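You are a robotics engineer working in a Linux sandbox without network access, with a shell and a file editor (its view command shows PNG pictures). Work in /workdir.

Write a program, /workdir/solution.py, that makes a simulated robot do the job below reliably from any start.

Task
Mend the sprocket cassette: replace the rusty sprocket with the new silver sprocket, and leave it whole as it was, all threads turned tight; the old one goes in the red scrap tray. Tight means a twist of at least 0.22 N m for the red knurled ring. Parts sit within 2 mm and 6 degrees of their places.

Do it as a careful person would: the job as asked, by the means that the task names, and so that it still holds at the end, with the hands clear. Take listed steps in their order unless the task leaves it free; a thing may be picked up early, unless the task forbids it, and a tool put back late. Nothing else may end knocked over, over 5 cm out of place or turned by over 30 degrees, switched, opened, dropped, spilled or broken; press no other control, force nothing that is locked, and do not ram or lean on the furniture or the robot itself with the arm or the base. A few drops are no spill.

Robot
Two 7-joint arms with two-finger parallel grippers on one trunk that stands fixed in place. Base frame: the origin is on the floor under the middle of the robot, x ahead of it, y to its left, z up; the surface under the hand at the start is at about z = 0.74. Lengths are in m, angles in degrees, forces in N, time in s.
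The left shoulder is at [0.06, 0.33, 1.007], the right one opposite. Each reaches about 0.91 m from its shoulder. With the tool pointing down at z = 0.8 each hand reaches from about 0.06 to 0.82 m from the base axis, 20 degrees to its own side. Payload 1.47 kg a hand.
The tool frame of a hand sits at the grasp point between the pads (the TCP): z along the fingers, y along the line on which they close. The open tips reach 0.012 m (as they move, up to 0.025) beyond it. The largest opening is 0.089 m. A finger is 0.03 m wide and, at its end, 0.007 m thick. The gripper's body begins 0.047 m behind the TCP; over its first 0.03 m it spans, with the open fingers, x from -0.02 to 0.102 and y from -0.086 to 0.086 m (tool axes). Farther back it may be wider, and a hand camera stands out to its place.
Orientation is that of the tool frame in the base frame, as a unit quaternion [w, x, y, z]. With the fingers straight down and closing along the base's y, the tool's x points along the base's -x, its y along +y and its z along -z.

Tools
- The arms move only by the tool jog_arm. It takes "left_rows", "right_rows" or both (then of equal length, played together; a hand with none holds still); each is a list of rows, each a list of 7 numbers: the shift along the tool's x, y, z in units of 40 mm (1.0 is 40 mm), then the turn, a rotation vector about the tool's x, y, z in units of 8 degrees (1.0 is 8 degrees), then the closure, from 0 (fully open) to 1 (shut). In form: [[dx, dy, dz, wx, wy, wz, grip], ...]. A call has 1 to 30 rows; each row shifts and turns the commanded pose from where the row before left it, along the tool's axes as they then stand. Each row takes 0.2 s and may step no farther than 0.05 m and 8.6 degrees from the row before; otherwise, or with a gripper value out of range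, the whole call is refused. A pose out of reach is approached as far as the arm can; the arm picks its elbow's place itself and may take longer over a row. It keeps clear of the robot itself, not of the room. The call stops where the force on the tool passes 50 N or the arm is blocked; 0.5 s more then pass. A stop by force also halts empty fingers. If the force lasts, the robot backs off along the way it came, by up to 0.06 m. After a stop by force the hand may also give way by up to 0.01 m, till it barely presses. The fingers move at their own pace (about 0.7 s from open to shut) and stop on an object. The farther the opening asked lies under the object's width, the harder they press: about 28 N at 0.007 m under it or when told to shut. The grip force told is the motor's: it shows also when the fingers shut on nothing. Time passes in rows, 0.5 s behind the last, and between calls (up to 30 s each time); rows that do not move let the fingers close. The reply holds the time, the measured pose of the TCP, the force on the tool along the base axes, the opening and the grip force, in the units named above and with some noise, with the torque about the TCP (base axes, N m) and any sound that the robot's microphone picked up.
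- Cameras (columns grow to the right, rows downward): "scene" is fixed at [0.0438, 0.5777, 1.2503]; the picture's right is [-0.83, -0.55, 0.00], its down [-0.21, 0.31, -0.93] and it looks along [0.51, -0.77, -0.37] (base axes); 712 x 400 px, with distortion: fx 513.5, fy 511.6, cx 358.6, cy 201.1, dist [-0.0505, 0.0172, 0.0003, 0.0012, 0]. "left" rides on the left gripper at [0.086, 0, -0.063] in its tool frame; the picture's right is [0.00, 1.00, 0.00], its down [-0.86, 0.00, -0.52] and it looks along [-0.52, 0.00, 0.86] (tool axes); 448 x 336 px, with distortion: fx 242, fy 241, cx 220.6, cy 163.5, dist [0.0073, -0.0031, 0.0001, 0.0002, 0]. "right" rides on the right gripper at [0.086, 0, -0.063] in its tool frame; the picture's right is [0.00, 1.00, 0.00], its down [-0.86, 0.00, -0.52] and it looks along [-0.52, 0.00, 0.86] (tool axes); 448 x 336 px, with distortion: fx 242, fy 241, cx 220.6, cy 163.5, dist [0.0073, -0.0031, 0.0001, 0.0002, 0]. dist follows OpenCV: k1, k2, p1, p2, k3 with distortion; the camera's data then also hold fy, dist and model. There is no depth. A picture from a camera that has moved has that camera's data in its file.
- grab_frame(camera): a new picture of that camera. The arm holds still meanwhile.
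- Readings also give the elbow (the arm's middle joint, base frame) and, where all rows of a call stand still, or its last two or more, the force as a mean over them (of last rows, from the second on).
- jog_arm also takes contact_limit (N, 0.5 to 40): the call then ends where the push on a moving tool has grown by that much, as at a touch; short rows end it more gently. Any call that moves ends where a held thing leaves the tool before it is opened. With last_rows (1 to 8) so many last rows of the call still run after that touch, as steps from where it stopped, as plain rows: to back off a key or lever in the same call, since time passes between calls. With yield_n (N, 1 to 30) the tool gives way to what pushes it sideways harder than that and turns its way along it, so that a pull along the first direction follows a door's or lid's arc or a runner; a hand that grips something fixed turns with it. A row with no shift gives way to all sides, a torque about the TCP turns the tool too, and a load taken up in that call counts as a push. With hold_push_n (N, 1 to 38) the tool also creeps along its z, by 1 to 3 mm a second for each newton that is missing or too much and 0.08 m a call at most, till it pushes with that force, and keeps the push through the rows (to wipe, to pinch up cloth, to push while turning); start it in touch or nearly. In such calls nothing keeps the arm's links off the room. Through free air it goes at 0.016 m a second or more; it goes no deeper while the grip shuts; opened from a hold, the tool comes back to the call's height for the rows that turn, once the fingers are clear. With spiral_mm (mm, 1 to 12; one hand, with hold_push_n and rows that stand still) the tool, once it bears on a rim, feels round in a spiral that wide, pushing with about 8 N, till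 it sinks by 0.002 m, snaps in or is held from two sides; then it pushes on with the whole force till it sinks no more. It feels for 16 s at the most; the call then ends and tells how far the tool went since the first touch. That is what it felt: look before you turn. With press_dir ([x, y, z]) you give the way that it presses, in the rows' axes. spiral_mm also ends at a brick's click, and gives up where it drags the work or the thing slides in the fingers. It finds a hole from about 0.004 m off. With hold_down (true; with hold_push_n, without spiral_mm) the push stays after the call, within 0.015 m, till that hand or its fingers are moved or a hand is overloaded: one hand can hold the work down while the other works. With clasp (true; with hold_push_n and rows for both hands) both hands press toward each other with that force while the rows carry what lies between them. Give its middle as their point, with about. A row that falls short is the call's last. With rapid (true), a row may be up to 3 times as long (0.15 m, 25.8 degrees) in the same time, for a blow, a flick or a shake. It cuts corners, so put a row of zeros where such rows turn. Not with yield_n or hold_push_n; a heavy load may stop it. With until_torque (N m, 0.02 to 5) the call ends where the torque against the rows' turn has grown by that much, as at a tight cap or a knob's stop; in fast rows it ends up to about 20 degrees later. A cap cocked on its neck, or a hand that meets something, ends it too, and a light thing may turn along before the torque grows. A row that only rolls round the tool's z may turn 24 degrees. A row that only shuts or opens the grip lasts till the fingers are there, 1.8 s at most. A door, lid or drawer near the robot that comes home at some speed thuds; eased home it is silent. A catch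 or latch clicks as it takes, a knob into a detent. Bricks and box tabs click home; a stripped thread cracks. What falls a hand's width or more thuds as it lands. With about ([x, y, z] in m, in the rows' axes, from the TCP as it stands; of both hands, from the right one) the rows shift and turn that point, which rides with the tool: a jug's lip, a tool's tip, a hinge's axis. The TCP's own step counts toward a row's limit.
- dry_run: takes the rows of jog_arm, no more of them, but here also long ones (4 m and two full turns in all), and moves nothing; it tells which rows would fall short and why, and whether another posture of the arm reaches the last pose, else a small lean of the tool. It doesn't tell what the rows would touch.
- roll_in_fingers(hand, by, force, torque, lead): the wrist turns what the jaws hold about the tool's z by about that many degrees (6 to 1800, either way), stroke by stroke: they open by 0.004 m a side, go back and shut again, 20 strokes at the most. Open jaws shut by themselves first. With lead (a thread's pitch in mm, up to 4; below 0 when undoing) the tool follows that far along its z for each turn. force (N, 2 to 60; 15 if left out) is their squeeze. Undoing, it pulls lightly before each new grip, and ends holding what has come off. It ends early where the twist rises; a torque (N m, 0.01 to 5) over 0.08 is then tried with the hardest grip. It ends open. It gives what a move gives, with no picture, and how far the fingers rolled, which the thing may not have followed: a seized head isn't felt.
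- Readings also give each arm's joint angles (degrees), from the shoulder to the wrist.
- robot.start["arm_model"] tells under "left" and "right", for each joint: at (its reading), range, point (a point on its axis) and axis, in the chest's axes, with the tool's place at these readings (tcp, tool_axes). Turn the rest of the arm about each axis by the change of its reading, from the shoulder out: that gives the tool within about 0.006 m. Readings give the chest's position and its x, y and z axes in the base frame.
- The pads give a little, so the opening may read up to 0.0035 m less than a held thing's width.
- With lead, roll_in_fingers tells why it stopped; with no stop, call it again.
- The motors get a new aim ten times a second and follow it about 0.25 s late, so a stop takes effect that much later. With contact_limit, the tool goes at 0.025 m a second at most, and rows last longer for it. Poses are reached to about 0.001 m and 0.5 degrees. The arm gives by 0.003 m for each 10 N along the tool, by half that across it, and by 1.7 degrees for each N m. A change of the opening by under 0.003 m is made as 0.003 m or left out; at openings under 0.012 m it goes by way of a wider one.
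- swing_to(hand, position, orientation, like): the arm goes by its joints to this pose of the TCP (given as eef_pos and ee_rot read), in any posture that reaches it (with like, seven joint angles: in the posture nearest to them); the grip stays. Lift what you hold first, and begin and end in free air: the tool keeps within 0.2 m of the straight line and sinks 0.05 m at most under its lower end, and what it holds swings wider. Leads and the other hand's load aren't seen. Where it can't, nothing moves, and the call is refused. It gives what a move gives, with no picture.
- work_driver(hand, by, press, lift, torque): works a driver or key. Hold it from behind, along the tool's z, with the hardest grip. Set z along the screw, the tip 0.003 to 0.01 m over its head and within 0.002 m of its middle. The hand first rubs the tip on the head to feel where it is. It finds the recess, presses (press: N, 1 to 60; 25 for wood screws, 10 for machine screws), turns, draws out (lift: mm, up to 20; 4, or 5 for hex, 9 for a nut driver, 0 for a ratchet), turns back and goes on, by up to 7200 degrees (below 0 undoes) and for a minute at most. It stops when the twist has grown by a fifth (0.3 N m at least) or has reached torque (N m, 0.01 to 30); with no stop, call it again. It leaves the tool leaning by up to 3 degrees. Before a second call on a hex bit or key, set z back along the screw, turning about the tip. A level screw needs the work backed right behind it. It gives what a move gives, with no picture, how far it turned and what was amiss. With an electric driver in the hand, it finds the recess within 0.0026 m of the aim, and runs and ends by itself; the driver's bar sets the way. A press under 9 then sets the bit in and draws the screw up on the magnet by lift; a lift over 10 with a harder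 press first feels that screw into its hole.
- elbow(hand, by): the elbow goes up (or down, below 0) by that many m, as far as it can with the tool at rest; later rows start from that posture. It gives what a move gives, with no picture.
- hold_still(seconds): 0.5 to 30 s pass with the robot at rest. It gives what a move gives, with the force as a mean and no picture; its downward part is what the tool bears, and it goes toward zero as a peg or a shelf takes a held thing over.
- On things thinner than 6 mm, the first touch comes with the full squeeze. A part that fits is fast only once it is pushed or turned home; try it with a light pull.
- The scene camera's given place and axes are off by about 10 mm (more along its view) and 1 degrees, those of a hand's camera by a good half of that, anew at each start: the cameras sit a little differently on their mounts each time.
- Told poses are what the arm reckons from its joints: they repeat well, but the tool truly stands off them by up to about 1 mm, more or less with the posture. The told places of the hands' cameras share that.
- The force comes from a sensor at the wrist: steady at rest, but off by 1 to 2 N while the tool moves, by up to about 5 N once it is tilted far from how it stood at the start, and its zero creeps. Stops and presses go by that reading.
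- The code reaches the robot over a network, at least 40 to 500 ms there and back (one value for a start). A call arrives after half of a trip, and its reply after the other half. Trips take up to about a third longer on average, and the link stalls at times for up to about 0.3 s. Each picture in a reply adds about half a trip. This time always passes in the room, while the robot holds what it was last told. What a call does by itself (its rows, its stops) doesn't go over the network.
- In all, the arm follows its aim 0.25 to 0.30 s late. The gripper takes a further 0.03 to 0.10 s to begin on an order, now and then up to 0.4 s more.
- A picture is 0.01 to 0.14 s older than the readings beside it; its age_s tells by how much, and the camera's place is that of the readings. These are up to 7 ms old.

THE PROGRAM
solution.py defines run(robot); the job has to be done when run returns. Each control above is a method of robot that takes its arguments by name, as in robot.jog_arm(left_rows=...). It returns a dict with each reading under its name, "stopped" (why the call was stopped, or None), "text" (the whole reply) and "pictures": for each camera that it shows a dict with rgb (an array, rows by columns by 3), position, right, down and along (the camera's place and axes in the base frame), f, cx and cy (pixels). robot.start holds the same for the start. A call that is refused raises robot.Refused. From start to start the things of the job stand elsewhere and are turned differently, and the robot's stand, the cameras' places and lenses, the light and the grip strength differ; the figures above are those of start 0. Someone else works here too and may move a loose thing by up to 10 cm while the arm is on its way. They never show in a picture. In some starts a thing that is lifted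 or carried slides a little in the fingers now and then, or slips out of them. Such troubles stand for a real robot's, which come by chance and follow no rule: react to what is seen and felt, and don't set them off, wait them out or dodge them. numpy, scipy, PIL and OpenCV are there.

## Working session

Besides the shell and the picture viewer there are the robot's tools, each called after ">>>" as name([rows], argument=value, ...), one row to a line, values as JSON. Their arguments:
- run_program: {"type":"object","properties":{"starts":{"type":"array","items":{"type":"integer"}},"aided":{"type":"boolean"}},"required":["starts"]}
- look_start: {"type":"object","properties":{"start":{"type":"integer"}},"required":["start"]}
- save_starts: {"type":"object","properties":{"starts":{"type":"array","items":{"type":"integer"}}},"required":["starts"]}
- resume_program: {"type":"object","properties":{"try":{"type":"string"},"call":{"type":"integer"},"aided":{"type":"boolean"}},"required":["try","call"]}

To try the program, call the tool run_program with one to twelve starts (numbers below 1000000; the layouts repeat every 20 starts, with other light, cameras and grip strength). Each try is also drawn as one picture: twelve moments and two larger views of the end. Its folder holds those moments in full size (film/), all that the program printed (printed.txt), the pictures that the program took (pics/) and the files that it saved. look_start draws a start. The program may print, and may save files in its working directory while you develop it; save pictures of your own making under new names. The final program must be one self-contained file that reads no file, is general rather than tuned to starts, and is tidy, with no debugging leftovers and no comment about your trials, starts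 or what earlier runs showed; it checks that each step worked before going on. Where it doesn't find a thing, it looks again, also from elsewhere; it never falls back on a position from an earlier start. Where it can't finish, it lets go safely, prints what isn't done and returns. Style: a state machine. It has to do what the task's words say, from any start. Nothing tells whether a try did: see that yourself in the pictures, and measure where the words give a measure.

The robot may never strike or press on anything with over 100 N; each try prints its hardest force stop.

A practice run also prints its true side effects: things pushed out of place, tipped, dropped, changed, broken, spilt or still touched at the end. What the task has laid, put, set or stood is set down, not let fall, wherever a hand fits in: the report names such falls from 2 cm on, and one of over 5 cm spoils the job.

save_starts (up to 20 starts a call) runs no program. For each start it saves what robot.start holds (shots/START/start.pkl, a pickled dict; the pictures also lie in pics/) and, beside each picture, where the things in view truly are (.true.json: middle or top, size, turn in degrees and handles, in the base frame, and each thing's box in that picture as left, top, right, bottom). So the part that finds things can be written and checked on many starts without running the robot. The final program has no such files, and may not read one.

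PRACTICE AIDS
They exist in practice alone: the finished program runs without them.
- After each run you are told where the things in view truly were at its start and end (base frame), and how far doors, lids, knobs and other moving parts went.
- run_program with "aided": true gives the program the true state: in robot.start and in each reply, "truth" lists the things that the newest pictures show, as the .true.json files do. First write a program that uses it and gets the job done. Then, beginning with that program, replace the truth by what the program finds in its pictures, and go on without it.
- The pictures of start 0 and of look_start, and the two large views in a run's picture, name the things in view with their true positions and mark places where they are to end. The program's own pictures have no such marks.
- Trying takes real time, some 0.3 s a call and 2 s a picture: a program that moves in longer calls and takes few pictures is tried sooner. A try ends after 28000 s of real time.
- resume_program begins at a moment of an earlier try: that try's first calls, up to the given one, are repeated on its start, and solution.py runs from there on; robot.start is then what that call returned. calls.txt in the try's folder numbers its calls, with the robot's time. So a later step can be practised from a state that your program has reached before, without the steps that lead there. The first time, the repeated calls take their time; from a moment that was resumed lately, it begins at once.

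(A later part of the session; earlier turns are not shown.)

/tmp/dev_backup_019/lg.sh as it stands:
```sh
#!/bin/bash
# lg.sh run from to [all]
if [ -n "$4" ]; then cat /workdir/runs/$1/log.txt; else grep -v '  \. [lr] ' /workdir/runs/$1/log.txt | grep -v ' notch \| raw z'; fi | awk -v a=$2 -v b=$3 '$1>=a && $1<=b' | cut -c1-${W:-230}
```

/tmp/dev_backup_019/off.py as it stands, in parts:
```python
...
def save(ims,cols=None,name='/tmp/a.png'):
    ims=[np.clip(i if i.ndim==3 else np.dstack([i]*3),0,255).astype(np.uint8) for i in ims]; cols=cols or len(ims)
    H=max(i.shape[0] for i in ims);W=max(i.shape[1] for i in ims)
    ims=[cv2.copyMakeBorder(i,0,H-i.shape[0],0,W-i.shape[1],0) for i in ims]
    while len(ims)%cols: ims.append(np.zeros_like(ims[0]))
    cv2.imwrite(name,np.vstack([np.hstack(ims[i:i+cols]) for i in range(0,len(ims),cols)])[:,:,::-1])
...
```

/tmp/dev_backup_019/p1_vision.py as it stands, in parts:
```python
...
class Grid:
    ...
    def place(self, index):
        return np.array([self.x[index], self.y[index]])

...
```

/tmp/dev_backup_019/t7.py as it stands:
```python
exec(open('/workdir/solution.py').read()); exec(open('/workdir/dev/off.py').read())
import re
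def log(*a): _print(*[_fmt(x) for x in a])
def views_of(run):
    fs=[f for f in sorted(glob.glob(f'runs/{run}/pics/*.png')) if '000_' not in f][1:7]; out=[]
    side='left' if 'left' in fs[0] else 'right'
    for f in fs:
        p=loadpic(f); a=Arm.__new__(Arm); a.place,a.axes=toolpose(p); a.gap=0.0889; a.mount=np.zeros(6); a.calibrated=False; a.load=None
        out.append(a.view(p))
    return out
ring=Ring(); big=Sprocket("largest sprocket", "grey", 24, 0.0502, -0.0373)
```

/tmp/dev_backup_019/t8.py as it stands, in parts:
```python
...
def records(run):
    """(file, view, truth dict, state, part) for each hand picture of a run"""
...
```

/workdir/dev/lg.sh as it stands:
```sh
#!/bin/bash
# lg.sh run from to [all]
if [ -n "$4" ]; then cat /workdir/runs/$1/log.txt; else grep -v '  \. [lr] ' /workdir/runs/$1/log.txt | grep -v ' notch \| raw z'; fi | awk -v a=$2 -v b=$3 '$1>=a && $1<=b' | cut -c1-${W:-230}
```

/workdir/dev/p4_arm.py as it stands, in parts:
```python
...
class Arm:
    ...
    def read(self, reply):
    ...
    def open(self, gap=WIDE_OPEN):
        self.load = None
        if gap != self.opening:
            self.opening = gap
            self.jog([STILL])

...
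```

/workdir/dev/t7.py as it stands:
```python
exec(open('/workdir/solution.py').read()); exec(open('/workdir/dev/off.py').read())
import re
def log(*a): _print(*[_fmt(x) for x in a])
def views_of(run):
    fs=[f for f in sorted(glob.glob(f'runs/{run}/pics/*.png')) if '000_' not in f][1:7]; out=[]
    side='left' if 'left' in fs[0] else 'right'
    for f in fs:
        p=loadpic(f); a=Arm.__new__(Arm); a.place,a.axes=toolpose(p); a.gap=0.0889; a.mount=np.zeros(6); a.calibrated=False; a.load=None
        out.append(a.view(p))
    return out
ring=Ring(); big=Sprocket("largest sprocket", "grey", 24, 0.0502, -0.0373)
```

>>> run_program(starts=[100,101,103,105,107,109,113,115,116,117,118,119], aided=false)

```text
start 100: the program ran to its end; ended at 555 s after 346 calls; force stops 0; side effects: none; picture: runs/021_start100/film.png
truly, at the start (base frame, m): new silver sprocket middle [0.504, 0.053, 0.766], turned -73.0 degrees; gold sprocket middle [0.53, -0.07, 0.879], turned -90.0 degrees; black sprocket middle [0.53, -0.07, 0.884], turned -90.0 degrees; red knurled ring middle [0.53, -0.07, 0.888], turned -90.0 degrees; rusty sprocket middle [0.53, -0.07, 0.874], turned -90.0 degrees; scrap tray top [0.445, -0.216, 0.744], turned -64.0 degrees; red scrap tray middle [0.445, -0.216, 0.752], turned -64.0 degrees
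truly, at the end (base frame, m): new silver sprocket middle [0.504, 0.053, 0.766], turned -73.0 degrees; gold sprocket middle [0.378, 0.082, 0.747], turned -74.0 degrees; black sprocket middle [0.358, -0.09, 0.742], turned -89.0 degrees; red knurled ring middle [0.394, -0.006, 0.746], turned 179.0 degrees; rusty sprocket middle [0.378, 0.082, 0.742], turned -74.0 degrees; scrap tray top [0.445, -0.216, 0.744], turned -64.0 degrees; red peg cap middle [0.505, 0.37, 0.763], turned -90.0 degrees; red peg cap middle [0.505, 0.318, 0.763], turned -90.0 degrees; brass striker ring middle [0.551, 0.37, 0.763], turned -90.0 degrees; red scrap tray middle [0.445, -0.216, 0.752], turned -64.0 degrees
203s the rusty sprocket did not stay on the hub when the gold sprocket was lifted
224s the rusty sprocket did not stay on the hub when the gold sprocket was lifted
245s the rusty sprocket did not stay on the hub when the gold sprocket was lifted
392s too few pictures show the part
555s Not done: the rusty sprocket is not in the scrap tray; the silver sprocket is not on the hub; the gold sprocket is not on the hub; the black sprocket is not on the hub; the red ring is not on the hub; the ring is not tightened.

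start 101: the program ran to its end; ended at 1092 s after 526 calls; force stops 0; side effects: none; picture: runs/021_start101/film.png
truly, at the start (base frame, m): new silver sprocket middle [0.611, 0.237, 0.766], turned -91.0 degrees; gold sprocket middle [0.68, 0.08, 0.879], turned -90.0 degrees; black sprocket middle [0.68, 0.08, 0.884], turned -90.0 degrees; red knurled ring middle [0.68, 0.08, 0.888], turned -90.0 degrees; rusty sprocket middle [0.68, 0.08, 0.874], turned -90.0 degrees; scrap tray top [0.572, -0.088, 0.744], turned -89.0 degrees; red scrap tray middle [0.572, -0.088, 0.752], turned -89.0 degrees
truly, at the end (base frame, m): new silver sprocket middle [0.62, 0.194, 0.752], turned -98.0 degrees; gold sprocket middle [0.463, 0.292, 0.742], turned -102.0 degrees; black sprocket middle [0.503, 0.208, 0.742], turned -90.0 degrees; red knurled ring middle [0.536, 0.123, 0.746], turned -170.0 degrees; rusty sprocket middle [0.57, -0.088, 0.746], turned -136.0 degrees; scrap tray top [0.572, -0.088, 0.744], turned -89.0 degrees
10s the cassette is not in sight
30s the cassette is not in sight
258s the gold sprocket slipped out of the fingers
365s the silver sprocket has slid in the fingers
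404s the silver sprocket slipped out of the fingers
1092s Not done: the silver sprocket is not on the hub; the gold sprocket is not on the hub; the black sprocket is not on the hub; the red ring is not on the hub; the ring is not tightened.

start 103: the program ran to its end; ended at 524 s after 336 calls; force stops 0; side effects: none; picture: runs/021_start103/film.png
truly, at the start (base frame, m): new silver sprocket middle [0.365, 0.118, 0.766], turned -98.0 degrees; gold sprocket middle [0.48, -0.02, 0.879], turned -90.0 degrees; black sprocket middle [0.48, -0.02, 0.884], turned -90.0 degrees; red knurled ring middle [0.48, -0.02, 0.888], turned -90.0 degrees; rusty sprocket middle [0.48, -0.02, 0.874], turned -90.0 degrees; scrap tray top [0.437, -0.208, 0.744], turned -79.0 degrees; sprocket board middle [0.413, 0.188, 0.754], turned -98.0 degrees; red scrap tray middle [0.437, -0.208, 0.752], turned -79.0 degrees
truly, at the end (base frame, m): new silver sprocket middle [0.48, -0.02, 0.874], turned -90.0 degrees; gold sprocket middle [0.48, -0.02, 0.879], turned -90.0 degrees; black sprocket middle [0.48, -0.02, 0.884], turned -90.0 degrees; red knurled ring middle [0.48, -0.02, 0.888], turned 174.0 degrees; rusty sprocket middle [0.438, -0.208, 0.746], turned -79.0 degrees; scrap tray top [0.437, -0.208, 0.744], turned -79.0 degrees; red peg cap middle [0.455, 0.42, 0.763], turned -90.0 degrees; red peg cap middle [0.455, 0.368, 0.763], turned -90.0 degrees; brass striker ring middle [0.501, 0.42, 0.763], turned -90.0 degrees; brass striker ring middle [0.501, 0.368, 0.763], turned -90.0 degrees; dome board middle [0.517, 0.394, 0.752], turned -90.0 degrees; sprocket board middle [0.413, 0.188, 0.754], turned -98.0 degrees; bell dome middle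 [0.565, 0.394, 0.765], turned -90.0 degrees; red scrap tray middle [0.437, -0.208, 0.752], turned -79.0 degrees
524s The cassette is mended and the rusty sprocket lies in the scrap tray.

start 105: the program ran to its end; ended at 554 s after 372 calls; force stops 0; side effects: none; picture: runs/021_start105/film.png
truly, at the start (base frame, m): new silver sprocket middle [0.499, 0.057, 0.766], turned -92.0 degrees; gold sprocket middle [0.53, -0.07, 0.879], turned -90.0 degrees; black sprocket middle [0.53, -0.07, 0.884], turned -90.0 degrees; red knurled ring middle [0.53, -0.07, 0.888], turned -90.0 degrees; rusty sprocket middle [0.53, -0.07, 0.874], turned -90.0 degrees; scrap tray top [0.485, -0.285, 0.744], turned -122.0 degrees; red scrap tray middle [0.485, -0.285, 0.752], turned -122.0 degrees; sprocket board middle [0.54, 0.131, 0.754], turned -92.0 degrees; red peg cap middle [0.505, 0.318, 0.763], turned -90.0 degrees
truly, at the end (base frame, m): new silver sprocket middle [0.53, -0.07, 0.874], turned -90.0 degrees; gold sprocket middle [0.53, -0.07, 0.879], turned -90.0 degrees; black sprocket middle [0.53, -0.07, 0.884], turned -90.0 degrees; red knurled ring middle [0.53, -0.07, 0.888], turned 168.0 degrees; rusty sprocket middle [0.482, -0.283, 0.746], turned -74.0 degrees; scrap tray top [0.485, -0.285, 0.744], turned -122.0 degrees; red peg cap middle [0.505, 0.37, 0.763], turned -90.0 degrees; red peg cap middle [0.505, 0.318, 0.763], turned -90.0 degrees; red scrap tray middle [0.485, -0.285, 0.752], turned -122.0 degrees; brass striker ring middle [0.551, 0.37, 0.763], turned -90.0 degrees; brass striker ring middle [0.551, 0.318, 0.763], turned -90.0 degrees
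228s the rusty sprocket slipped out of the fingers
517s the ring is not tight yet
554s The cassette is mended and the rusty sprocket lies in the scrap tray.

start 107: the program ran to its end; ended at 725 s after 408 calls; force stops 0; side effects: none; picture: runs/021_start107/film.png
truly, at the start (base frame, m): new silver sprocket middle [0.579, 0.105, 0.766], turned -103.0 degrees; gold sprocket middle [0.58, -0.02, 0.879], turned -90.0 degrees; black sprocket middle [0.58, -0.02, 0.884], turned -90.0 degrees; red knurled ring middle [0.58, -0.02, 0.888], turned -90.0 degrees; rusty sprocket middle [0.58, -0.02, 0.874], turned -90.0 degrees; scrap tray top [0.538, -0.169, 0.744], turned -106.0 degrees; red scrap tray middle [0.538, -0.169, 0.752], turned -106.0 degrees
truly, at the end (base frame, m): new silver sprocket middle [0.58, -0.02, 0.874], turned -90.0 degrees; gold sprocket middle [0.58, -0.019, 0.879], turned -90.0 degrees; black sprocket middle [0.58, -0.019, 0.884], turned 30.0 degrees; red knurled ring middle [0.58, -0.02, 0.888], turned 164.0 degrees; rusty sprocket middle [0.539, -0.169, 0.746], turned -116.0 degrees; scrap tray top [0.538, -0.169, 0.744], turned -106.0 degrees; red peg cap middle [0.555, 0.42, 0.763], turned -90.0 degrees
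408s the black sprocket is not where it was seen
455s the black sprocket has slid in the fingers
688s the ring is not tight yet
725s The cassette is mended and the rusty sprocket lies in the scrap tray.

start 109: the program ran to its end; ended at 860 s after 489 calls; force stops 0; side effects: none; picture: runs/021_start109/film.png
truly, at the start (base frame, m): new silver sprocket middle [0.571, 0.212, 0.766], turned -90.0 degrees; gold sprocket middle [0.58, 0.08, 0.879], turned -90.0 degrees; black sprocket middle [0.58, 0.08, 0.884], turned -90.0 degrees; red knurled ring middle [0.58, 0.08, 0.888], turned -90.0 degrees; rusty sprocket middle [0.58, 0.08, 0.874], turned -90.0 degrees; scrap tray top [0.553, -0.106, 0.744], turned -76.0 degrees; red scrap tray middle [0.553, -0.106, 0.752], turned -76.0 degrees
truly, at the end (base frame, m): new silver sprocket middle [0.58, 0.081, 0.874], turned -90.0 degrees; gold sprocket middle [0.58, 0.08, 0.879], turned -90.0 degrees; black sprocket middle [0.58, 0.081, 0.884], turned -90.0 degrees; red knurled ring middle [0.444, 0.016, 0.746], turned 4.0 degrees; rusty sprocket middle [0.55, -0.106, 0.746], turned -122.0 degrees; scrap tray top [0.553, -0.106, 0.744], turned -76.0 degrees
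180s the red ring slipped out of the fingers
217s the red ring slipped out of the fingers
573s the red ring does not lie on its seat
598s the red ring does not lie on its seat
621s the red ring does not lie on its seat
645s the red ring does not lie on its seat
669s the red ring does not lie on its seat
694s the red ring does not lie on its seat
718s the red ring does not lie on its seat
741s the red ring does not lie on its seat
765s the red ring does not lie on its seat
789s the red ring does not lie on its seat
814s the red ring does not lie on its seat
838s the red ring does not lie on its seat
860s Not done: the red ring is not on the hub; the ring is not tightened.

start 113: the program ran to its end; ended at 573 s after 369 calls; force stops 0; side effects: none; picture: runs/021_start113/film.png
truly, at the start (base frame, m): new silver sprocket middle [0.419, 0.074, 0.766], turned -113.0 degrees; gold sprocket middle [0.58, -0.02, 0.879], turned -90.0 degrees; black sprocket middle [0.58, -0.02, 0.884], turned -90.0 degrees; red knurled ring middle [0.58, -0.02, 0.888], turned -90.0 degrees; rusty sprocket middle [0.58, -0.02, 0.874], turned -90.0 degrees; scrap tray top [0.562, -0.241, 0.744], turned -119.0 degrees; sprocket board middle [0.484, 0.128, 0.754], turned -113.0 degrees; red peg cap middle [0.555, 0.368, 0.763], turned -90.0 degrees
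truly, at the end (base frame, m): new silver sprocket middle [0.58, -0.019, 0.874], turned -90.0 degrees; gold sprocket middle [0.58, -0.02, 0.879], turned -90.0 degrees; black sprocket middle [0.58, -0.02, 0.884], turned -90.0 degrees; red knurled ring middle [0.58, -0.02, 0.888], turned -164.0 degrees; rusty sprocket middle [0.56, -0.24, 0.746], turned -89.0 degrees; scrap tray top [0.562, -0.241, 0.744], turned -119.0 degrees; red peg cap middle [0.555, 0.42, 0.763], turned -90.0 degrees; red peg cap middle [0.555, 0.368, 0.763], turned -90.0 degrees
322s the gold sprocket has slid in the fingers
573s The cassette is mended and the rusty sprocket lies in the scrap tray.

start 115: the program ran to its end; ended at 546 s after 336 calls; force stops 0; side effects: none; picture: runs/021_start115/film.png
truly, at the start (base frame, m): new silver sprocket middle [0.528, 0.18, 0.766], turned -100.0 degrees; gold sprocket middle [0.58, 0.03, 0.879], turned -90.0 degrees; black sprocket middle [0.58, 0.03, 0.884], turned -90.0 degrees; red knurled ring middle [0.58, 0.03, 0.888], turned -90.0 degrees; rusty sprocket middle [0.58, 0.03, 0.874], turned -90.0 degrees; scrap tray top [0.484, -0.158, 0.744], turned -66.0 degrees; red scrap tray middle [0.484, -0.158, 0.752], turned -66.0 degrees; sprocket board middle [0.578, 0.248, 0.754], turned -100.0 degrees
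truly, at the end (base frame, m): new silver sprocket middle [0.58, 0.03, 0.874], turned -90.0 degrees; gold sprocket middle [0.58, 0.03, 0.879], turned -90.0 degrees; black sprocket middle [0.58, 0.03, 0.884], turned -90.0 degrees; red knurled ring middle [0.58, 0.03, 0.888], turned -163.0 degrees; rusty sprocket middle [0.481, -0.159, 0.746], turned -114.0 degrees; scrap tray top [0.484, -0.158, 0.744], turned -66.0 degrees
546s The cassette is mended and the rusty sprocket lies in the scrap tray.

start 116: the program ran to its end; ended at 675 s after 395 calls; force stops 0; side effects: none; picture: runs/021_start116/film.png
truly, at the start (base frame, m): new silver sprocket middle [0.63, 0.215, 0.766], turned -78.0 degrees; gold sprocket middle [0.68, 0.08, 0.879], turned -90.0 degrees; black sprocket middle [0.68, 0.08, 0.884], turned -90.0 degrees; red knurled ring middle [0.68, 0.08, 0.888], turned -90.0 degrees; rusty sprocket middle [0.68, 0.08, 0.874], turned -90.0 degrees; scrap tray top [0.692, -0.122, 0.744], turned -95.0 degrees
truly, at the end (base frame, m): new silver sprocket middle [0.68, 0.08, 0.874], turned -90.0 degrees; gold sprocket middle [0.68, 0.08, 0.879], turned -90.0 degrees; black sprocket middle [0.68, 0.08, 0.884], turned -90.0 degrees; red knurled ring middle [0.68, 0.08, 0.888], turned -10.0 degrees; rusty sprocket middle [0.691, -0.122, 0.746], turned -98.0 degrees; scrap tray top [0.692, -0.122, 0.744], turned -95.0 degrees
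226s the rusty sprocket did not stay on the hub when the gold sprocket was lifted
675s The cassette is mended and the rusty sprocket lies in the scrap tray.

start 117: the program ran to its end; ended at 644 s after 358 calls; force stops 0; side effects: none; picture: runs/021_start117/film.png
truly, at the start (base frame, m): new silver sprocket middle [0.396, 0.206, 0.766], turned -78.0 degrees; gold sprocket middle [0.48, 0.08, 0.879], turned -90.0 degrees; black sprocket middle [0.48, 0.08, 0.884], turned -90.0 degrees; red knurled ring middle [0.48, 0.08, 0.888], turned -90.0 degrees; rusty sprocket middle [0.48, 0.08, 0.874], turned -90.0 degrees; scrap tray top [0.485, -0.144, 0.744], turned -86.0 degrees; sprocket board middle [0.418, 0.289, 0.754], turned -78.0 degrees; red peg cap middle [0.455, 0.468, 0.763], turned -90.0 degrees; brass striker ring middle [0.501, 0.468, 0.763], turned -90.0 degrees; red scrap tray middle [0.485, -0.144, 0.752], turned -86.0 degrees; red peg cap middle [0.455, 0.52, 0.763], turned -90.0 degrees; brass striker ring middle [0.501, 0.52, 0.763], turned -90.0 degrees
truly, at the end (base frame, m): new silver sprocket middle [0.48, 0.08, 0.874], turned -90.0 degrees; gold sprocket middle [0.48, 0.08, 0.879], turned -90.0 degrees; black sprocket middle [0.48, 0.08, 0.884], turned -90.0 degrees; red knurled ring middle [0.48, 0.08, 0.888], turned -10.0 degrees; rusty sprocket middle [0.482, -0.144, 0.746], turned -115.0 degrees; scrap tray top [0.485, -0.144, 0.744], turned -86.0 degrees; sprocket board middle [0.418, 0.289, 0.754], turned -78.0 degrees; dome board middle [0.517, 0.494, 0.752], turned -90.0 degrees
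227s the rusty sprocket did not stay on the hub when the gold sprocket was lifted
644s The cassette is mended and the rusty sprocket lies in the scrap tray.

start 118: the program ran to its end; ended at 674 s after 398 calls; force stops 0; side effects: none; picture: runs/021_start118/film.png
truly, at the start (base frame, m): new silver sprocket middle [0.569, 0.181, 0.766], turned -71.0 degrees; gold sprocket middle [0.63, 0.08, 0.879], turned -90.0 degrees; black sprocket middle [0.63, 0.08, 0.884], turned -90.0 degrees; red knurled ring middle [0.63, 0.08, 0.888], turned -90.0 degrees; rusty sprocket middle [0.63, 0.08, 0.874], turned -90.0 degrees; scrap tray top [0.666, -0.111, 0.744], turned -73.0 degrees; sprocket board middle [0.58, 0.266, 0.754], turned -71.0 degrees
truly, at the end (base frame, m): new silver sprocket middle [0.63, 0.08, 0.874], turned -90.0 degrees; gold sprocket middle [0.63, 0.08, 0.879], turned -90.0 degrees; black sprocket middle [0.63, 0.08, 0.884], turned -90.0 degrees; red knurled ring middle [0.63, 0.08, 0.888], turned -4.0 degrees; rusty sprocket middle [0.667, -0.11, 0.746], turned -96.0 degrees; scrap tray top [0.666, -0.111, 0.744], turned -73.0 degrees
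640s the ring is not tight yet
674s The cassette is mended and the rusty sprocket lies in the scrap tray.

start 119: the program ran to its end; ended at 613 s after 378 calls; force stops 0; side effects: none; picture: runs/021_start119/film.png
truly, at the start (base frame, m): new silver sprocket middle [0.439, 0.056, 0.766], turned -82.0 degrees; gold sprocket middle [0.53, -0.07, 0.879], turned -90.0 degrees; black sprocket middle [0.53, -0.07, 0.884], turned -90.0 degrees; red knurled ring middle [0.53, -0.07, 0.888], turned -90.0 degrees; rusty sprocket middle [0.53, -0.07, 0.874], turned -90.0 degrees; scrap tray top [0.546, -0.23, 0.744], turned -84.0 degrees; red scrap tray middle [0.546, -0.23, 0.752], turned -84.0 degrees; sprocket board middle [0.467, 0.136, 0.754], turned -82.0 degrees
truly, at the end (base frame, m): new silver sprocket middle [0.53, -0.07, 0.874], turned -90.0 degrees; gold sprocket middle [0.53, -0.07, 0.879], turned -90.0 degrees; black sprocket middle [0.53, -0.07, 0.884], turned -90.0 degrees; red knurled ring middle [0.53, -0.07, 0.888], turned -145.0 degrees; rusty sprocket middle [0.546, -0.23, 0.746], turned -74.0 degrees; scrap tray top [0.546, -0.23, 0.744], turned -84.0 degrees; red peg cap middle [0.505, 0.37, 0.763], turned -90.0 degrees; red peg cap middle [0.505, 0.318, 0.763], turned -90.0 degrees; brass striker ring middle [0.551, 0.37, 0.763], turned -90.0 degrees; brass striker ring middle [0.551, 0.318, 0.763], turned -90.0 degrees
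387s the red ring is not where it was seen
613s The cassette is mended and the rusty sprocket lies in the scrap tray.
```

```bash
cd /workdir; for r in 100 116 117; do echo == $r; awk '/STATE pull gold/{f=1} /STATE lay_down gold/{f=0} f' runs/021_start$r/log.txt | sed 's/ J \[[^]]*\]//' | grep -v 'notch\|raw z\|PIC' | cut -c1-190 | sed -n '4,34p'; done
```

```text
== 100
 186.3       . r #119 1 [530.30 -69.60 940.40] -50.31 off [-0.1 -0. -0.5] F [0.5 0.2 0.1] T [-0.03 0.06 0.] gap 41.60 0.  
 189.4       . r #120 13 [530.70 -69.10 905.60] -50.31 off [0.3 0.5 7.00] F [0.3 0. 0.6] T [-0.01 0.03 0.] gap 41.60 0.1 STOP 
 189.4    touch gold sprocket found-expected -0.0649
 190.4       . r #121 2 [530.30 -69.10 907.80] -50.31 off [-0.4 0. 0.2] F [0.2 0.2 -0.1] T [-0.03 0.02 0.] gap 41.60 0.1  
 191.4       . r #122 1 [530.40 -69.20 907.80] -50.31 off [-0.3 -0.1 0.2] F [0.2 0.3 0.] T [-0.04 0.02 0.] gap 67.70 0.  
 192.9       . r #123 4 [529.70 -69.60 900.40] -50.31 off [-0.7 -0. 0.3] F [0.6 0.3 0.1] T [-0.05 0.07 0.] gap 67.70 0.1  
 194.1       . r #124 1 [529.70 -69.50 900.50] -50.31 off [-0.7 0.1 0.4] F [0.5 0.5 0.3] T [-0.03 0.03 0.] gap 55.20 27.90  
 196.2       . r #125 7 [529.90 -69.60 913.10] -50.31 off [-0.5 -0. -0.1] F [0.4 0.2 -0.6] T [-0.03 0.05 0.] gap 55.20 28.00  
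 197.2       . r #126 2 [530.30 -69.40 940.80] -50.31 off [-0.1 0.2 -0.1] F [0.4 0.2 -0.5] T [-0.02 0.05 -0.01] gap 55.20 27.60  
 197.2    in hand gold sprocket offset [-1.16 -0.2554 18.61] deep 0.0067 moved [-0.1236 -0.9708 0.0061] -120.07 tilt 0.171 q 0.7496 at [0.5308 -0.0704 0.9222]
 197.2    hub yaw 269.80
 202.8       . r #128 23 [530.20 -69.10 900.20] -50.16 off [-0.2 0.5 3.50] F [0.6 0.3 0.3] T [-0.03 0.03 0.06] gap 55.20 27.50 STOP 
 202.8    lowered gold sprocket short -0.3582
 202.8 PRINT the rusty sprocket did not stay on the hub when the gold sprocket was lifted
 203.8       . r #129 1 [530.10 -69.10 900.10] -50.16 off [-0.1 0. -0.1] F [0.4 0.4 0.] T [-0.05 0.05 -0.01] gap 68.40 0.1  
 203.8 STATE pull gold sprocket #129
 205.1       . r #130 3 [530.00 -69.20 941.40] -50.16 off [-0.2 -0.1 0.5] F [0.6 0.3 0.1] T [-0.04 0.08 0.] gap 68.40 0.1  
 206.5       . r #131 4 [530.20 -69.70 941.10] -70.21 off [-0.2 -0.1 0.2] F [0.6 0.1 0.] T [-0.01 0.08 -0.01] gap 68.40 0.1  
 207.6       . r #132 1 [530.20 -69.70 941.10] -70.21 off [-0.2 -0.1 0.2] F [0.5 0. -0.1] T [0. 0.06 -0.01] gap 42.30 0.2  
 210.7       . r #133 13 [530.50 -69.80 905.70] -70.21 off [0.1 -0.2 7.10] F [0.3 0.2 0.7] T [-0.04 0.04 -0.01] gap 42.30 0. STOP 
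 210.7    touch gold sprocket found-expected 0.1132
 211.7       . r #134 2 [530.50 -69.60 907.70] -70.21 off [0. 0.2 0.] F [0.6 0.2 0.] T [-0.04 0.08 -0.01] gap 42.30 0.2  
 213.0       . r #135 1 [530.70 -69.80 907.60] -70.21 off [0.2 0. -0.1] F [0.6 0.4 0.1] T [-0.06 0.08 -0.01] gap 68.40 0.  
 214.4       . r #136 4 [530.20 -70.20 900.10] -70.21 off [-0.2 -0.6 -0.2] F [0.5 0.3 0.] T [-0.04 0.07 -0.01] gap 68.40 0.1  
 215.4       . r #137 1 [530.20 -70.30 900.20] -70.21 off [-0.2 -0.7 -0.1] F [0.5 -0.1 0.3] T [0. 0.04 -0.01] gap 55.20 27.80  
 217.5       . r #138 7 [530.00 -70.20 912.80] -70.21 off [-0.4 -0.6 -0.4] F [0.5 -0.2 -0.7] T [0.03 0.07 -0.01] gap 55.20 27.80  
 218.5       . r #139 2 [530.30 -69.20 941.00] -70.21 off [-0.1 0.4 0.1] F [0.6 0.1 -0.6] T [-0.02 0.08 0.] gap 55.20 27.40  
 218.5    in hand gold sprocket offset [0.5289 -0.1377 18.17] deep -0.0301 moved [-0.4646 -0.3184 -0.0295] 0.1019 tilt 0.3587 q 0.9291 at [0.53 -0.0688 0.9228]
 223.9       . r #141 23 [530.30 -70.00 900.10] -70.21 off [-0.1 -0.4 4.00] F [0.3 0. 0.3] T [-0.01 0.03 0.01] gap 55.20 28.10 STOP 
 223.9    lowered gold sprocket short -0.0163
 223.9 PRINT the rusty sprocket did not stay on the hub when the gold sprocket was lifted
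== 116
 205.9       . l #117 swing_to [679.60 80.10 993.80] 49.90 off [-0.3 0. -0.9] F [-0.2 -0.1 0.2] T [0.03 -0.05 0.] gap 60.70 0.1  
 207.3       . l #118 3 [679.70 79.70 940.50] 49.90 off [-0.2 -0.4 -0.2] F [0. 0. 0.3] T [0.01 -0.01 0.] gap 60.70 0.  
 208.5       . l #119 1 [679.80 79.70 940.50] 49.90 off [-0.1 -0.4 -0.2] F [0.2 -0.1 0.2] T [0.03 0.02 0.] gap 41.60 0.1  
 211.8       . l #120 13 [679.80 79.90 905.40] 49.90 off [-0.1 -0.2 7.00] F [0.2 0. 1.10] T [0.03 0.05 0.01] gap 41.60 0.2 STOP 
 211.8    touch gold sprocket found-expected -0.0473
 212.9       . l #121 2 [679.90 80.00 907.50] 49.90 off [0.1 0.1 0.1] F [0. 0.2 0.3] T [-0.01 -0.01 0.] gap 41.60 0.1  
 214.1       . l #122 1 [679.90 80.00 907.40] 49.90 off [0.1 0.1 0.] F [-0.1 0. 0.3] T [0.02 -0.02 0.] gap 67.50 0.  
 215.6       . l #123 4 [680.50 81.00 899.40] 49.90 off [0.6 0.9 -0.5] F [0.2 -0.2 0.1] T [0.05 0.03 0.01] gap 67.50 0.  
 216.8       . l #124 1 [680.50 81.00 899.50] 49.90 off [0.6 0.9 -0.4] F [0.2 -0.3 0.1] T [0.05 0.03 0.] gap 54.80 28.00  
 219.1       . l #125 7 [680.30 80.60 913.50] 49.90 off [0.4 0.5 0.6] F [0. -0.1 -0.8] T [0.04 -0.01 0.01] gap 54.80 28.00  
 220.4       . l #126 2 [680.30 80.40 941.50] 49.90 off [0.4 0.3 0.8] F [-0.2 -0.5 -0.3] T [0.08 -0.03 0.] gap 54.80 27.50  
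 220.4    in hand gold sprocket offset [1.07 -0.0675 18.42] deep -0.6038 moved [-0.0302 0.049 -0.6038] 119.91 tilt 0.0329 q 0.7568 at [0.6797 0.0795 0.9231]
 220.4    hub yaw 269.88
 226.2       . l #128 23 [680.50 80.50 899.60] 49.90 off [0.6 0.4 4.20] F [0.1 0.1 0.6] T [0.01 0. 0.] gap 54.80 28.00 STOP 
 226.2    lowered gold sprocket short -0.5511
 226.2 PRINT the rusty sprocket did not stay on the hub when the gold sprocket was lifted
 227.4       . l #129 1 [680.50 80.50 899.50] 49.90 off [0. 0. -0.1] F [0.1 0.1 0.2] T [0. 0. 0.01] gap 68.40 0.  
 227.4 STATE pull gold sprocket #129
 228.7       . l #130 3 [680.00 80.20 940.70] 49.90 off [-0.5 -0.3 -0.] F [0.2 -0.1 0.1] T [0.03 0.02 0.] gap 68.40 0.  
 230.2       . l #131 4 [679.50 79.80 940.70] 70.05 off [-0.4 -0.3 -0.] F [0.3 -0.4 0.] T [0.07 0.04 0.01] gap 68.40 0.  
 231.4       . l #132 1 [679.60 79.90 940.70] 70.05 off [-0.3 -0.2 -0.] F [0.1 -0.3 0.2] T [0.05 0.01 0.02] gap 42.50 0.2  
 234.6       . l #133 13 [679.60 80.20 905.30] 70.05 off [-0.3 0.1 6.90] F [-0.5 0.1 0.8] T [0.01 -0.06 0.01] gap 42.50 0.3 STOP 
 234.6    touch gold sprocket found-expected -0.0464
 235.8       . l #134 2 [679.80 80.10 907.30] 70.05 off [0.2 -0.1 0.] F [-0.3 -0.1 0.] T [0.03 -0.05 0.01] gap 42.50 0.  
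 236.9       . l #135 1 [679.80 80.10 907.30] 70.05 off [0.2 -0.1 0.] F [-0.3 -0.3 0.] T [0.06 -0.04 0.01] gap 68.40 0.1  
 238.5       . l #136 4 [680.10 79.80 899.80] 70.05 off [0.2 -0.3 -0.1] F [0. -0.1 0.4] T [0.03 -0.01 0.01] gap 68.40 0.1  
 239.8       . l #137 1 [680.10 79.90 899.60] 70.05 off [0.2 -0.2 -0.3] F [-0.2 -0.2 0.2] T [0.06 -0.03 0.01] gap 54.80 28.30  
 242.1       . l #138 7 [680.00 79.80 913.70] 70.05 off [0.1 -0.3 0.8] F [0.2 -0.4 -0.2] T [0.07 0.01 0.01] gap 54.80 27.80  
 243.3       . l #139 2 [680.10 80.10 941.00] 70.05 off [0.2 0. 0.3] F [-0.2 -0.1 -0.2] T [0.04 -0.04 0.01] gap 54.80 27.90  
 243.3    in hand gold sprocket offset [0.184 0.1046 17.90] deep 0.0173 moved [0.0457 -0.3267 0.0173] 0.0149 tilt 0.222 q 0.804 at [0.6799 0.08 0.9231]
== 117
 209.1       . l #118 1 [478.80 80.40 941.00] 29.66 off [-0.8 0.6 0.1] F [0.1 0.2 0.1] T [-0.04 0.03 0.01] gap 41.60 0.  
 212.3       . l #119 13 [478.90 79.80 905.40] 29.66 off [-0.7 0. 6.80] F [0.3 0.2 1.00] T [0.01 0.04 0.01] gap 42.00 0.3 STOP 
 212.3    touch gold sprocket found-expected -0.2206
 213.6       . l #120 2 [478.70 79.80 907.80] 29.66 off [-0.2 0. 0.4] F [0. 0. 0.2] T [0.01 0. 0.01] gap 41.60 0.1  
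 214.8       . l #121 1 [478.70 79.80 907.70] 29.66 off [-0.2 0. 0.3] F [0.1 0.1 0.] T [-0.03 0.02 0.01] gap 67.60 0.  
 216.4       . l #122 4 [479.70 80.90 899.60] 29.66 off [0.1 1.10 -0.3] F [0.1 0.3 0.4] T [-0.04 0.02 0.01] gap 67.60 0.  
 217.6       . l #123 1 [479.80 80.50 899.80] 29.66 off [0.2 0.7 -0.1] F [0.2 0.5 0.2] T [-0.06 0.04 0.01] gap 54.90 27.40  
 219.9       . l #124 7 [479.30 80.40 913.10] 29.66 off [-0.3 0.6 -0.1] F [0.1 0.1 -0.6] T [-0.01 0.04 0.] gap 54.90 27.70  
 221.1       . l #125 2 [479.10 80.60 941.30] 29.66 off [-0.5 0.8 0.4] F [0.1 0.1 -0.6] T [-0.03 0.01 0.01] gap 54.90 27.00  
 221.1    in hand gold sprocket offset [-0.0576 -0.4272 18.07] deep 0.0082 moved [0.4909 0.3275 0.0085] -120.07 tilt 0.5123 q 0.8966 at [0.4794 0.0802 0.9232]
 221.1    hub yaw 269.93
 227.0       . l #127 23 [480.10 80.20 899.70] 29.66 off [0.5 0.4 4.00] F [0. 0. 0.5] T [0.01 0.02 0.02] gap 54.90 27.30 STOP 
 227.0    lowered gold sprocket short -0.3121
 227.0 PRINT the rusty sprocket did not stay on the hub when the gold sprocket was lifted
 228.2       . l #128 1 [480.20 80.20 899.70] 29.66 off [0.1 0. 0.] F [0.2 0. 0.3] T [0.01 0.03 0.01] gap 68.40 0.  
 228.2 STATE pull gold sprocket #128
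 229.7       . l #129 3 [479.30 80.10 940.70] 29.66 off [-0.8 -0.1 -0.2] F [0.3 0.3 0.1] T [-0.05 0.04 0.01] gap 68.40 0.1  
 231.3       . l #130 4 [479.40 79.60 940.90] 49.90 off [-0.2 -0.2 -0.] F [0.4 0.2 0.3] T [-0.03 0.06 0.] gap 68.40 0.1  
 232.5       . l #131 1 [479.30 79.60 940.90] 49.90 off [-0.3 -0.2 -0.] F [0.4 0.2 0.3] T [-0.03 0.06 0.] gap 42.40 0.  
 235.8       . l #132 13 [479.10 79.30 905.50] 49.90 off [-0.5 -0.5 6.90] F [-0.2 0.6 1.20] T [-0.04 0.05 0.] gap 42.00 0.1 STOP 
 235.8    touch gold sprocket found-expected -0.1206
 237.0       . l #133 2 [479.00 79.20 907.70] 49.90 off [-0.1 -0.1 0.2] F [0.2 0.1 0.] T [-0.02 0.04 0.01] gap 42.40 0.  
 238.2       . l #134 1 [479.10 79.30 907.70] 49.90 off [0. 0. 0.2] F [0.4 0.2 0.] T [-0.03 0.06 0.01] gap 68.40 0.1  
 239.8       . l #135 4 [479.90 80.40 899.40] 49.90 off [0.3 0.6 -0.6] F [0. 0.2 0.] T [-0.04 0. 0.01] gap 68.40 0.  
 241.3       . l #136 1 [479.80 80.40 899.60] 49.90 off [0.2 0.6 -0.4] F [0.1 -0.1 0.2] T [-0.05 0. 0.01] gap 54.90 26.50  
 243.5       . l #137 7 [479.40 80.50 913.80] 49.90 off [-0.2 0.7 0.6] F [0.3 0. 0.] T [0. 0.05 0.01] gap 54.90 26.60  
 244.7       . l #138 2 [479.60 80.70 940.80] 49.90 off [-0. 0.9 -0.1] F [0.2 0.1 -0.2] T [-0.02 0.04 0.01] gap 54.90 26.70  
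 244.7    in hand gold sprocket offset [-0.2238 0.0412 17.70] deep 0.0793 moved [0.2693 0.7025 0.074] -0.0629 tilt 0.1749 q 0.7862 at [0.4797 0.0808 0.9231]
```

```bash
cd /workdir; cat > /tmp/q3.py <<'E'
exec(open('/workdir/dev/t8.py').read())
ims=[]
for run,n in (('021_start100',2),('021_start116',2),('021_start117',2)):
    k=0
    for f,a,v,t,s in records(run):
        if s=='pull gold sprocket' and k<n:
            k+=1; ims.append(cv2.resize(v.rgb[70:290,120:330],None,fx=2.6,fy=2.6,interpolation=cv2.INTER_CUBIC))
save(ims,3)
E
python3 /tmp/q3.py
```

```text
(no output)
```

View /tmp/a.png

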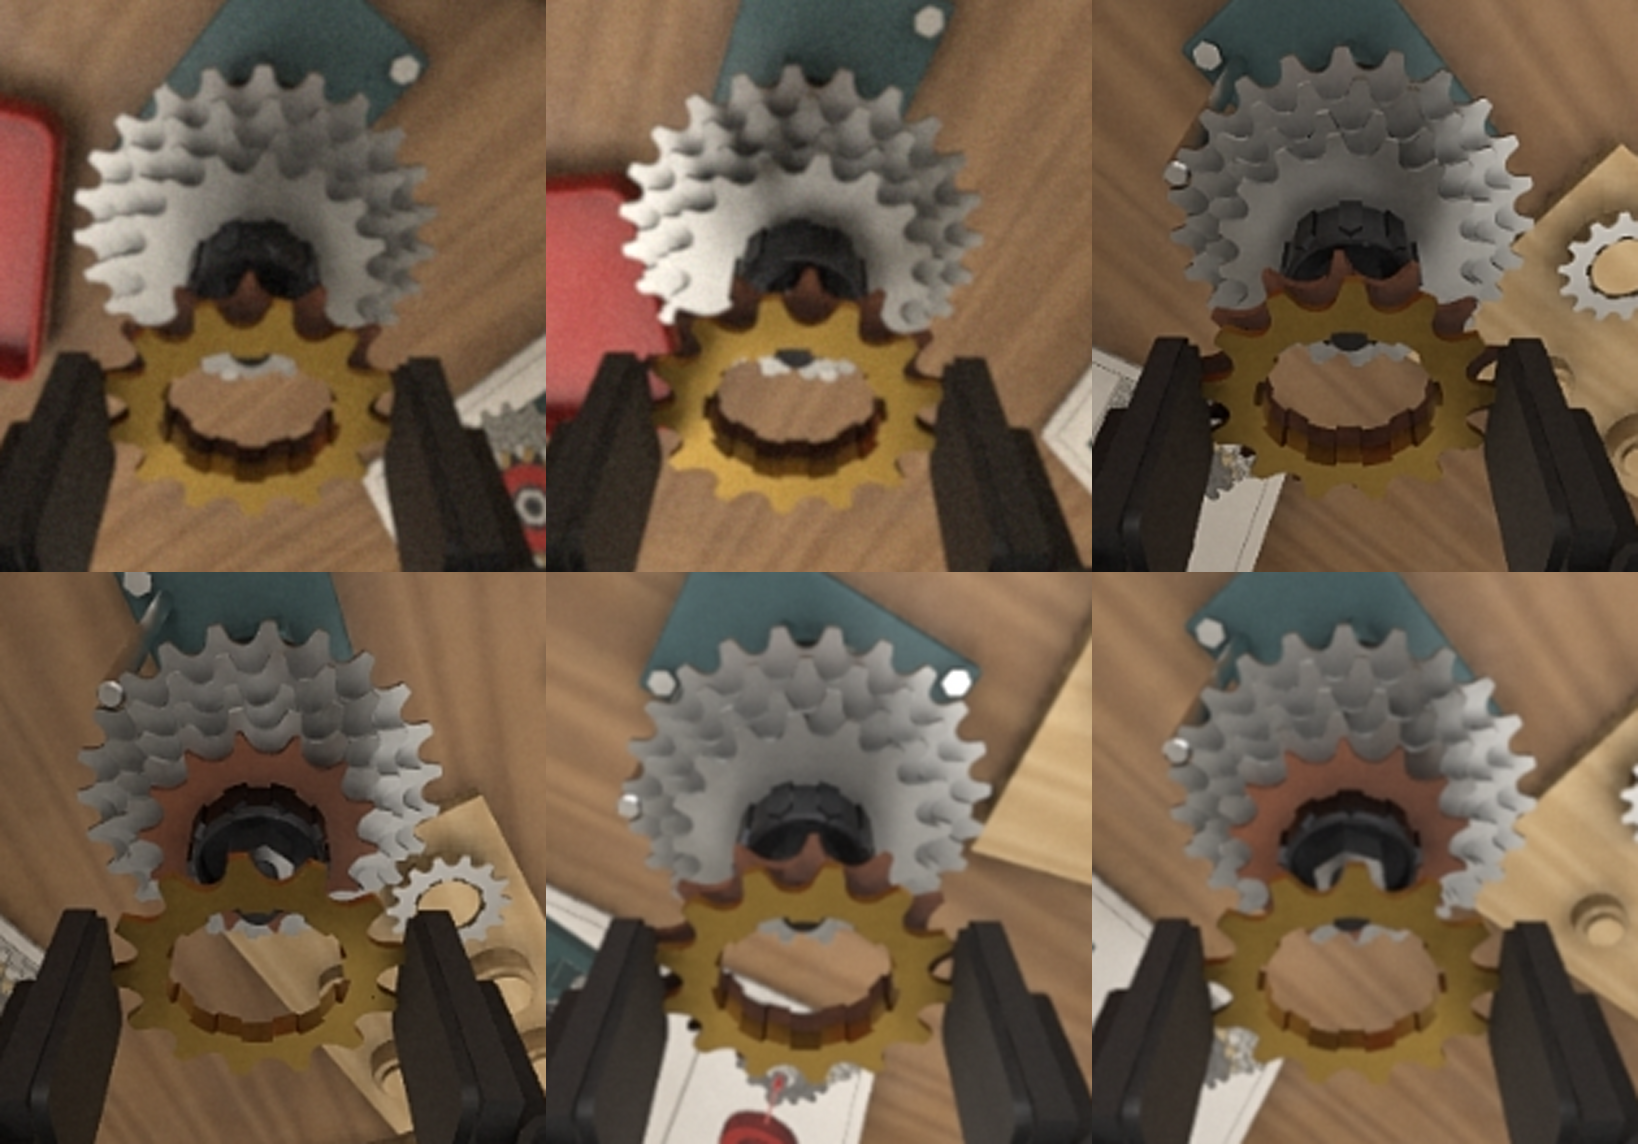

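```bash
cd /workdir; echo ==101; W=200 dev/lg.sh 021_start101 0 45 | grep -v PIC | head -20;  W=200 dev/lg.sh 021_start101 250 520 | grep -v 'PIC' | head -60; echo ==109;  W=200 dev/lg.sh 021_start109 160 260 | grep -v PIC; W=200 dev/lg.sh 021_start109 535 575 | grep -v PIC
```

```text
==101
   0.0 STATE find_cassette  #0
  10.2 PRINT the cassette is not in sight
  10.2 STATE find_cassette  #7
  29.9 PRINT the cassette is not in sight
  29.9 STATE find_cassette  #20
 251.8    in hand gold sprocket offset [-1.08 0.7054 18.92] deep -0.0954 moved [-0.3489 0.6589 -0.097] 0.1784 tilt 0.545 q 0.7826 at [0.6794 0.0814 0.923]
 251.8    hub yaw 269.75
 251.8 STATE lay_down gold sprocket #151
 256.4    in hand gold sprocket offset [-1.67 0.7261 18.88] deep -0.0624 moved [0.3733 0.4641 0.0351] -0.2878 tilt 0.4021 q 0.8313 at [0.504 0.3022 0.8454]
 256.4    spot [0.5037 0.3004] seen 0.8533 not bare 0.
 258.5 HEARD stopped in row 6 (left hand): the held thing left the tool; the commanded pose is now the measured one
 258.5 PRINT the gold sprocket slipped out of the fingers
 258.5 STATE note_loss gold sprocket #156
 259.7 STATE fetch gold sprocket #159
 264.9    on hub None
 273.0    seen gold sprocket [502.30 301.94 745.12] -100.92 0.2211 0.9319 yaw 31.58 39.08 crowded [0. 0. 0.]
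 279.0    touch gold sprocket found-expected 0.262
 287.4    in hand gold sprocket offset [-0.0416 0.4542 17.73] deep -0.0109 moved [0.3076 0.5097 -0.0085] -0.0228 tilt 0.7068 q 0.6917 at [0.5025 0.3025 0.7879]
 287.4 STATE lay_down gold sprocket #177
 292.1    in hand gold sprocket offset [0.1329 0.1901 17.62] deep 0.0976 moved [0.0239 -0.3159 0.1077] 0.0244 tilt 0.5695 q 0.8196 at [0.4631 0.2926 0.848]
 292.1    spot [0.4637 0.2924] seen 0.8345 not bare 0.
 297.4    put gold sprocket over floor -0.647 [0.2 -0.2 0.2]
 300.6 STATE pull rusty sprocket #186
 310.0    touch rusty sprocket found-expected 0.2245
 325.2    in hand rusty sprocket offset [0.046 0.3196 17.84] deep -0.008 moved [-0.2024 -0.1137 -0.0084] 1.54 tilt 0.1608 q 0.8679 at [0.6788 0.0816 0.9248]
 325.2    hub yaw 269.75
 325.2 STATE scrap rusty sprocket #200
 327.7    tray [[0.5713 -0.0879] 91.15 True]
 329.4    tray [[0.5692 -0.0883] 91.47 True]
 335.7    put rusty sprocket over floor -0.5493 [0.4 -0.1 0.6]
 338.9    scrapped 1.69 1.00
 338.9 STATE fetch silver sprocket #210
 346.9    seen silver sprocket [610.50 236.88 769.19] -91.03 0.6336 0.9309 yaw 53.39 68.97 crowded [0. 0. 0.]
 353.4    touch silver sprocket found-expected 0.0837
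 361.6    in hand silver sprocket offset [-1.31 0.3369 16.61] deep 0.0264 moved [-0.8788 1.03 0.0261] -0.2409 tilt 0.3067 q 0.8581 at [0.6096 0.238 0.8125]
 361.6 STATE fit silver sprocket #225
 365.4    in hand silver sprocket offset [-1.74 -0.1279 13.52] deep 3.11 moved [0.5932 0.2448 3.08] -0.2252 tilt 4.63 q 0.8272 at [0.6803 0.0823 0.9294]
 365.4 PRINT the silver sprocket has slid in the fingers
 365.4 STATE lay_down silver sprocket #228
 370.3    in hand silver sprocket offset [-0.6328 0.4401 13.61] deep 3.02 moved [-0.9197 -0.8368 -0.0887] -0.059 tilt 4.69 q 0.9626 at [0.5183 0.3644 0.8514]
 370.3    spot [0.5197 0.3644] seen 0.8429 not bare 0.
 375.5    put silver sprocket over floor -0.0424 [0.2 0.1 0.4]
 378.7 STATE fetch silver sprocket #236
 385.0    seen silver sprocket [518.87 364.65 745.57] -90.76 0.1278 1.00 yaw 39.52 49.24 crowded [0. 0. 0.]
 391.3    touch silver sprocket found-expected -0.303
 399.6    in hand silver sprocket offset [-0.7047 0.578 16.66] deep 0.0695 moved [0.0899 1.23 0.0695] 0.0006 tilt 1.36 q 0.9581 at [0.5195 0.3655 0.7885]
 399.6 STATE fit silver sprocket #251
 403.6 HEARD heard: thud | stopped in row 7 (left hand): the held thing left the tool; the commanded pose is now the measured one
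 403.6 PRINT the silver sprocket slipped out of the fingers
 403.6 STATE note_loss silver sprocket #253
 404.8 STATE fetch silver sprocket #256
 407.3    on hub None
 466.0    on hub None
 503.8 STATE fetch silver sprocket #300
==109
 174.0    in hand red ring offset [-1.11 -0.2946 12.75] deep -0.2763 moved [0.2273 -0.6471 0.7185] 0.0054 tilt 0.9285 q 0.8362 at [0.579 0.0798 0.9335]
 174.0 STATE lay_down red ring #88
 179.5 HEARD heard: thud | stopped in row 21 (left hand): the held thing left the tool; the commanded pose is now the measured one
 179.5 PRINT the red ring slipped out of the fingers
 179.5 STATE note_loss red ring #89
 181.1 STATE fetch red ring #92
 189.1    on hub None
 197.0    seen red ring [445.93 72.55 752.07] 0.0326 0.3428 0.9887 yaw 1.03 1.29 crowded [0. 0. 0.]
 202.8    touch red ring found-expected 0.7595
 212.9    in hand red ring offset [-0.188 -0.1903 16.05] deep -0.0741 moved [0.2509 0.532 -0.0752] 0.0203 tilt 0.2479 q 0.7907 at [0.4454 0.0724 0.7972]
 212.9 STATE lay_down red ring #110
 217.2 HEARD heard: thud | stopped in row 3 (left hand): the held thing left the tool; the commanded pose is now the measured one
 217.2 PRINT the red ring slipped out of the fingers
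 217.2 STATE note_loss red ring #112
 219.0 STATE fetch red ring #115
 222.7    on hub None
 231.2    seen red ring [448.48 54.71 747.65] 0.0543 0.2614 0.9916 yaw -0.1146 -0.323 crowded [0. 0. 0.]
 237.2    touch red ring found-expected 0.5078
 247.2    in hand red ring offset [-0.1072 -0.1469 16.41] deep 0.0264 moved [0.7828 0.1414 0.0248] 0.0152 tilt 0.8303 q 0.8062 at [0.4486 0.0551 0.792]
 247.2 STATE lay_down red ring #131
 253.4    in hand red ring offset [-0.5487 -0.0896 16.34] deep 0.1001 moved [0.442 0.0548 0.0727] -0.177 tilt 0.7383 q 0.8094 at [0.4444 0.0164 0.8488]
 253.4    spot [0.4435 0.0163] seen 0.9105 not bare 0.
 535.6    touch red ring found-expected 0.529
 545.5    in hand red ring offset [-0.3313 0.0626 16.30] deep -0.053 moved [0.0158 0.72 -0.0573] 0.0137 tilt 0.1766 q 0.8307 at [0.4443 0.0165 0.7927]
 545.5 STATE fit red ring #298
 550.6    in hand red ring offset [-0.4751 -0.0569 16.25] deep -0.0079 moved [0.175 -0.0652 0.0463] 0.0356 tilt 0.8774 q 0.6779 at [0.5801 0.0809 0.9276]
 554.7    aim error [-0.2723 0.3348 0.1191] -0.1014
 556.7    lowered red ring short -3.98
 556.7 STATE check_seat red ring #304
 563.3    touch red ring found-expected -6.17
 573.1 PRINT the red ring does not lie on its seat
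 573.1 STATE fit red ring #314
 574.4    in hand red ring offset [-0.0244 -0.2163 16.52] deep -0.0793 moved [-0.5016 -0.0246 -0.0805] 90.01 tilt 0.6878 q 0.7058 at [0.5789 0.0802 0.9272]
```

```bash
cd /workdir; cat > /tmp/q3.py <<'E'
exec(open('/workdir/dev/t8.py').read())
ims=[]
R=records('021_start101'); k=[i for i,r in enumerate(R) if r[4]=='note_loss silver sprocket'][0]
ims+=[R[i][2].rgb for i in (k-1,k,k+2,k+3,k+4,k+5)]
R=records('021_start109'); k=[i for i,r in enumerate(R) if r[4]=='fetch red ring' and r[1].place[2]<0.84]
ims+=[R[i][2].rgb for i in k[:6]]
save(ims,4)
E
python3 /tmp/q3.py
```

```text
(no output)
```

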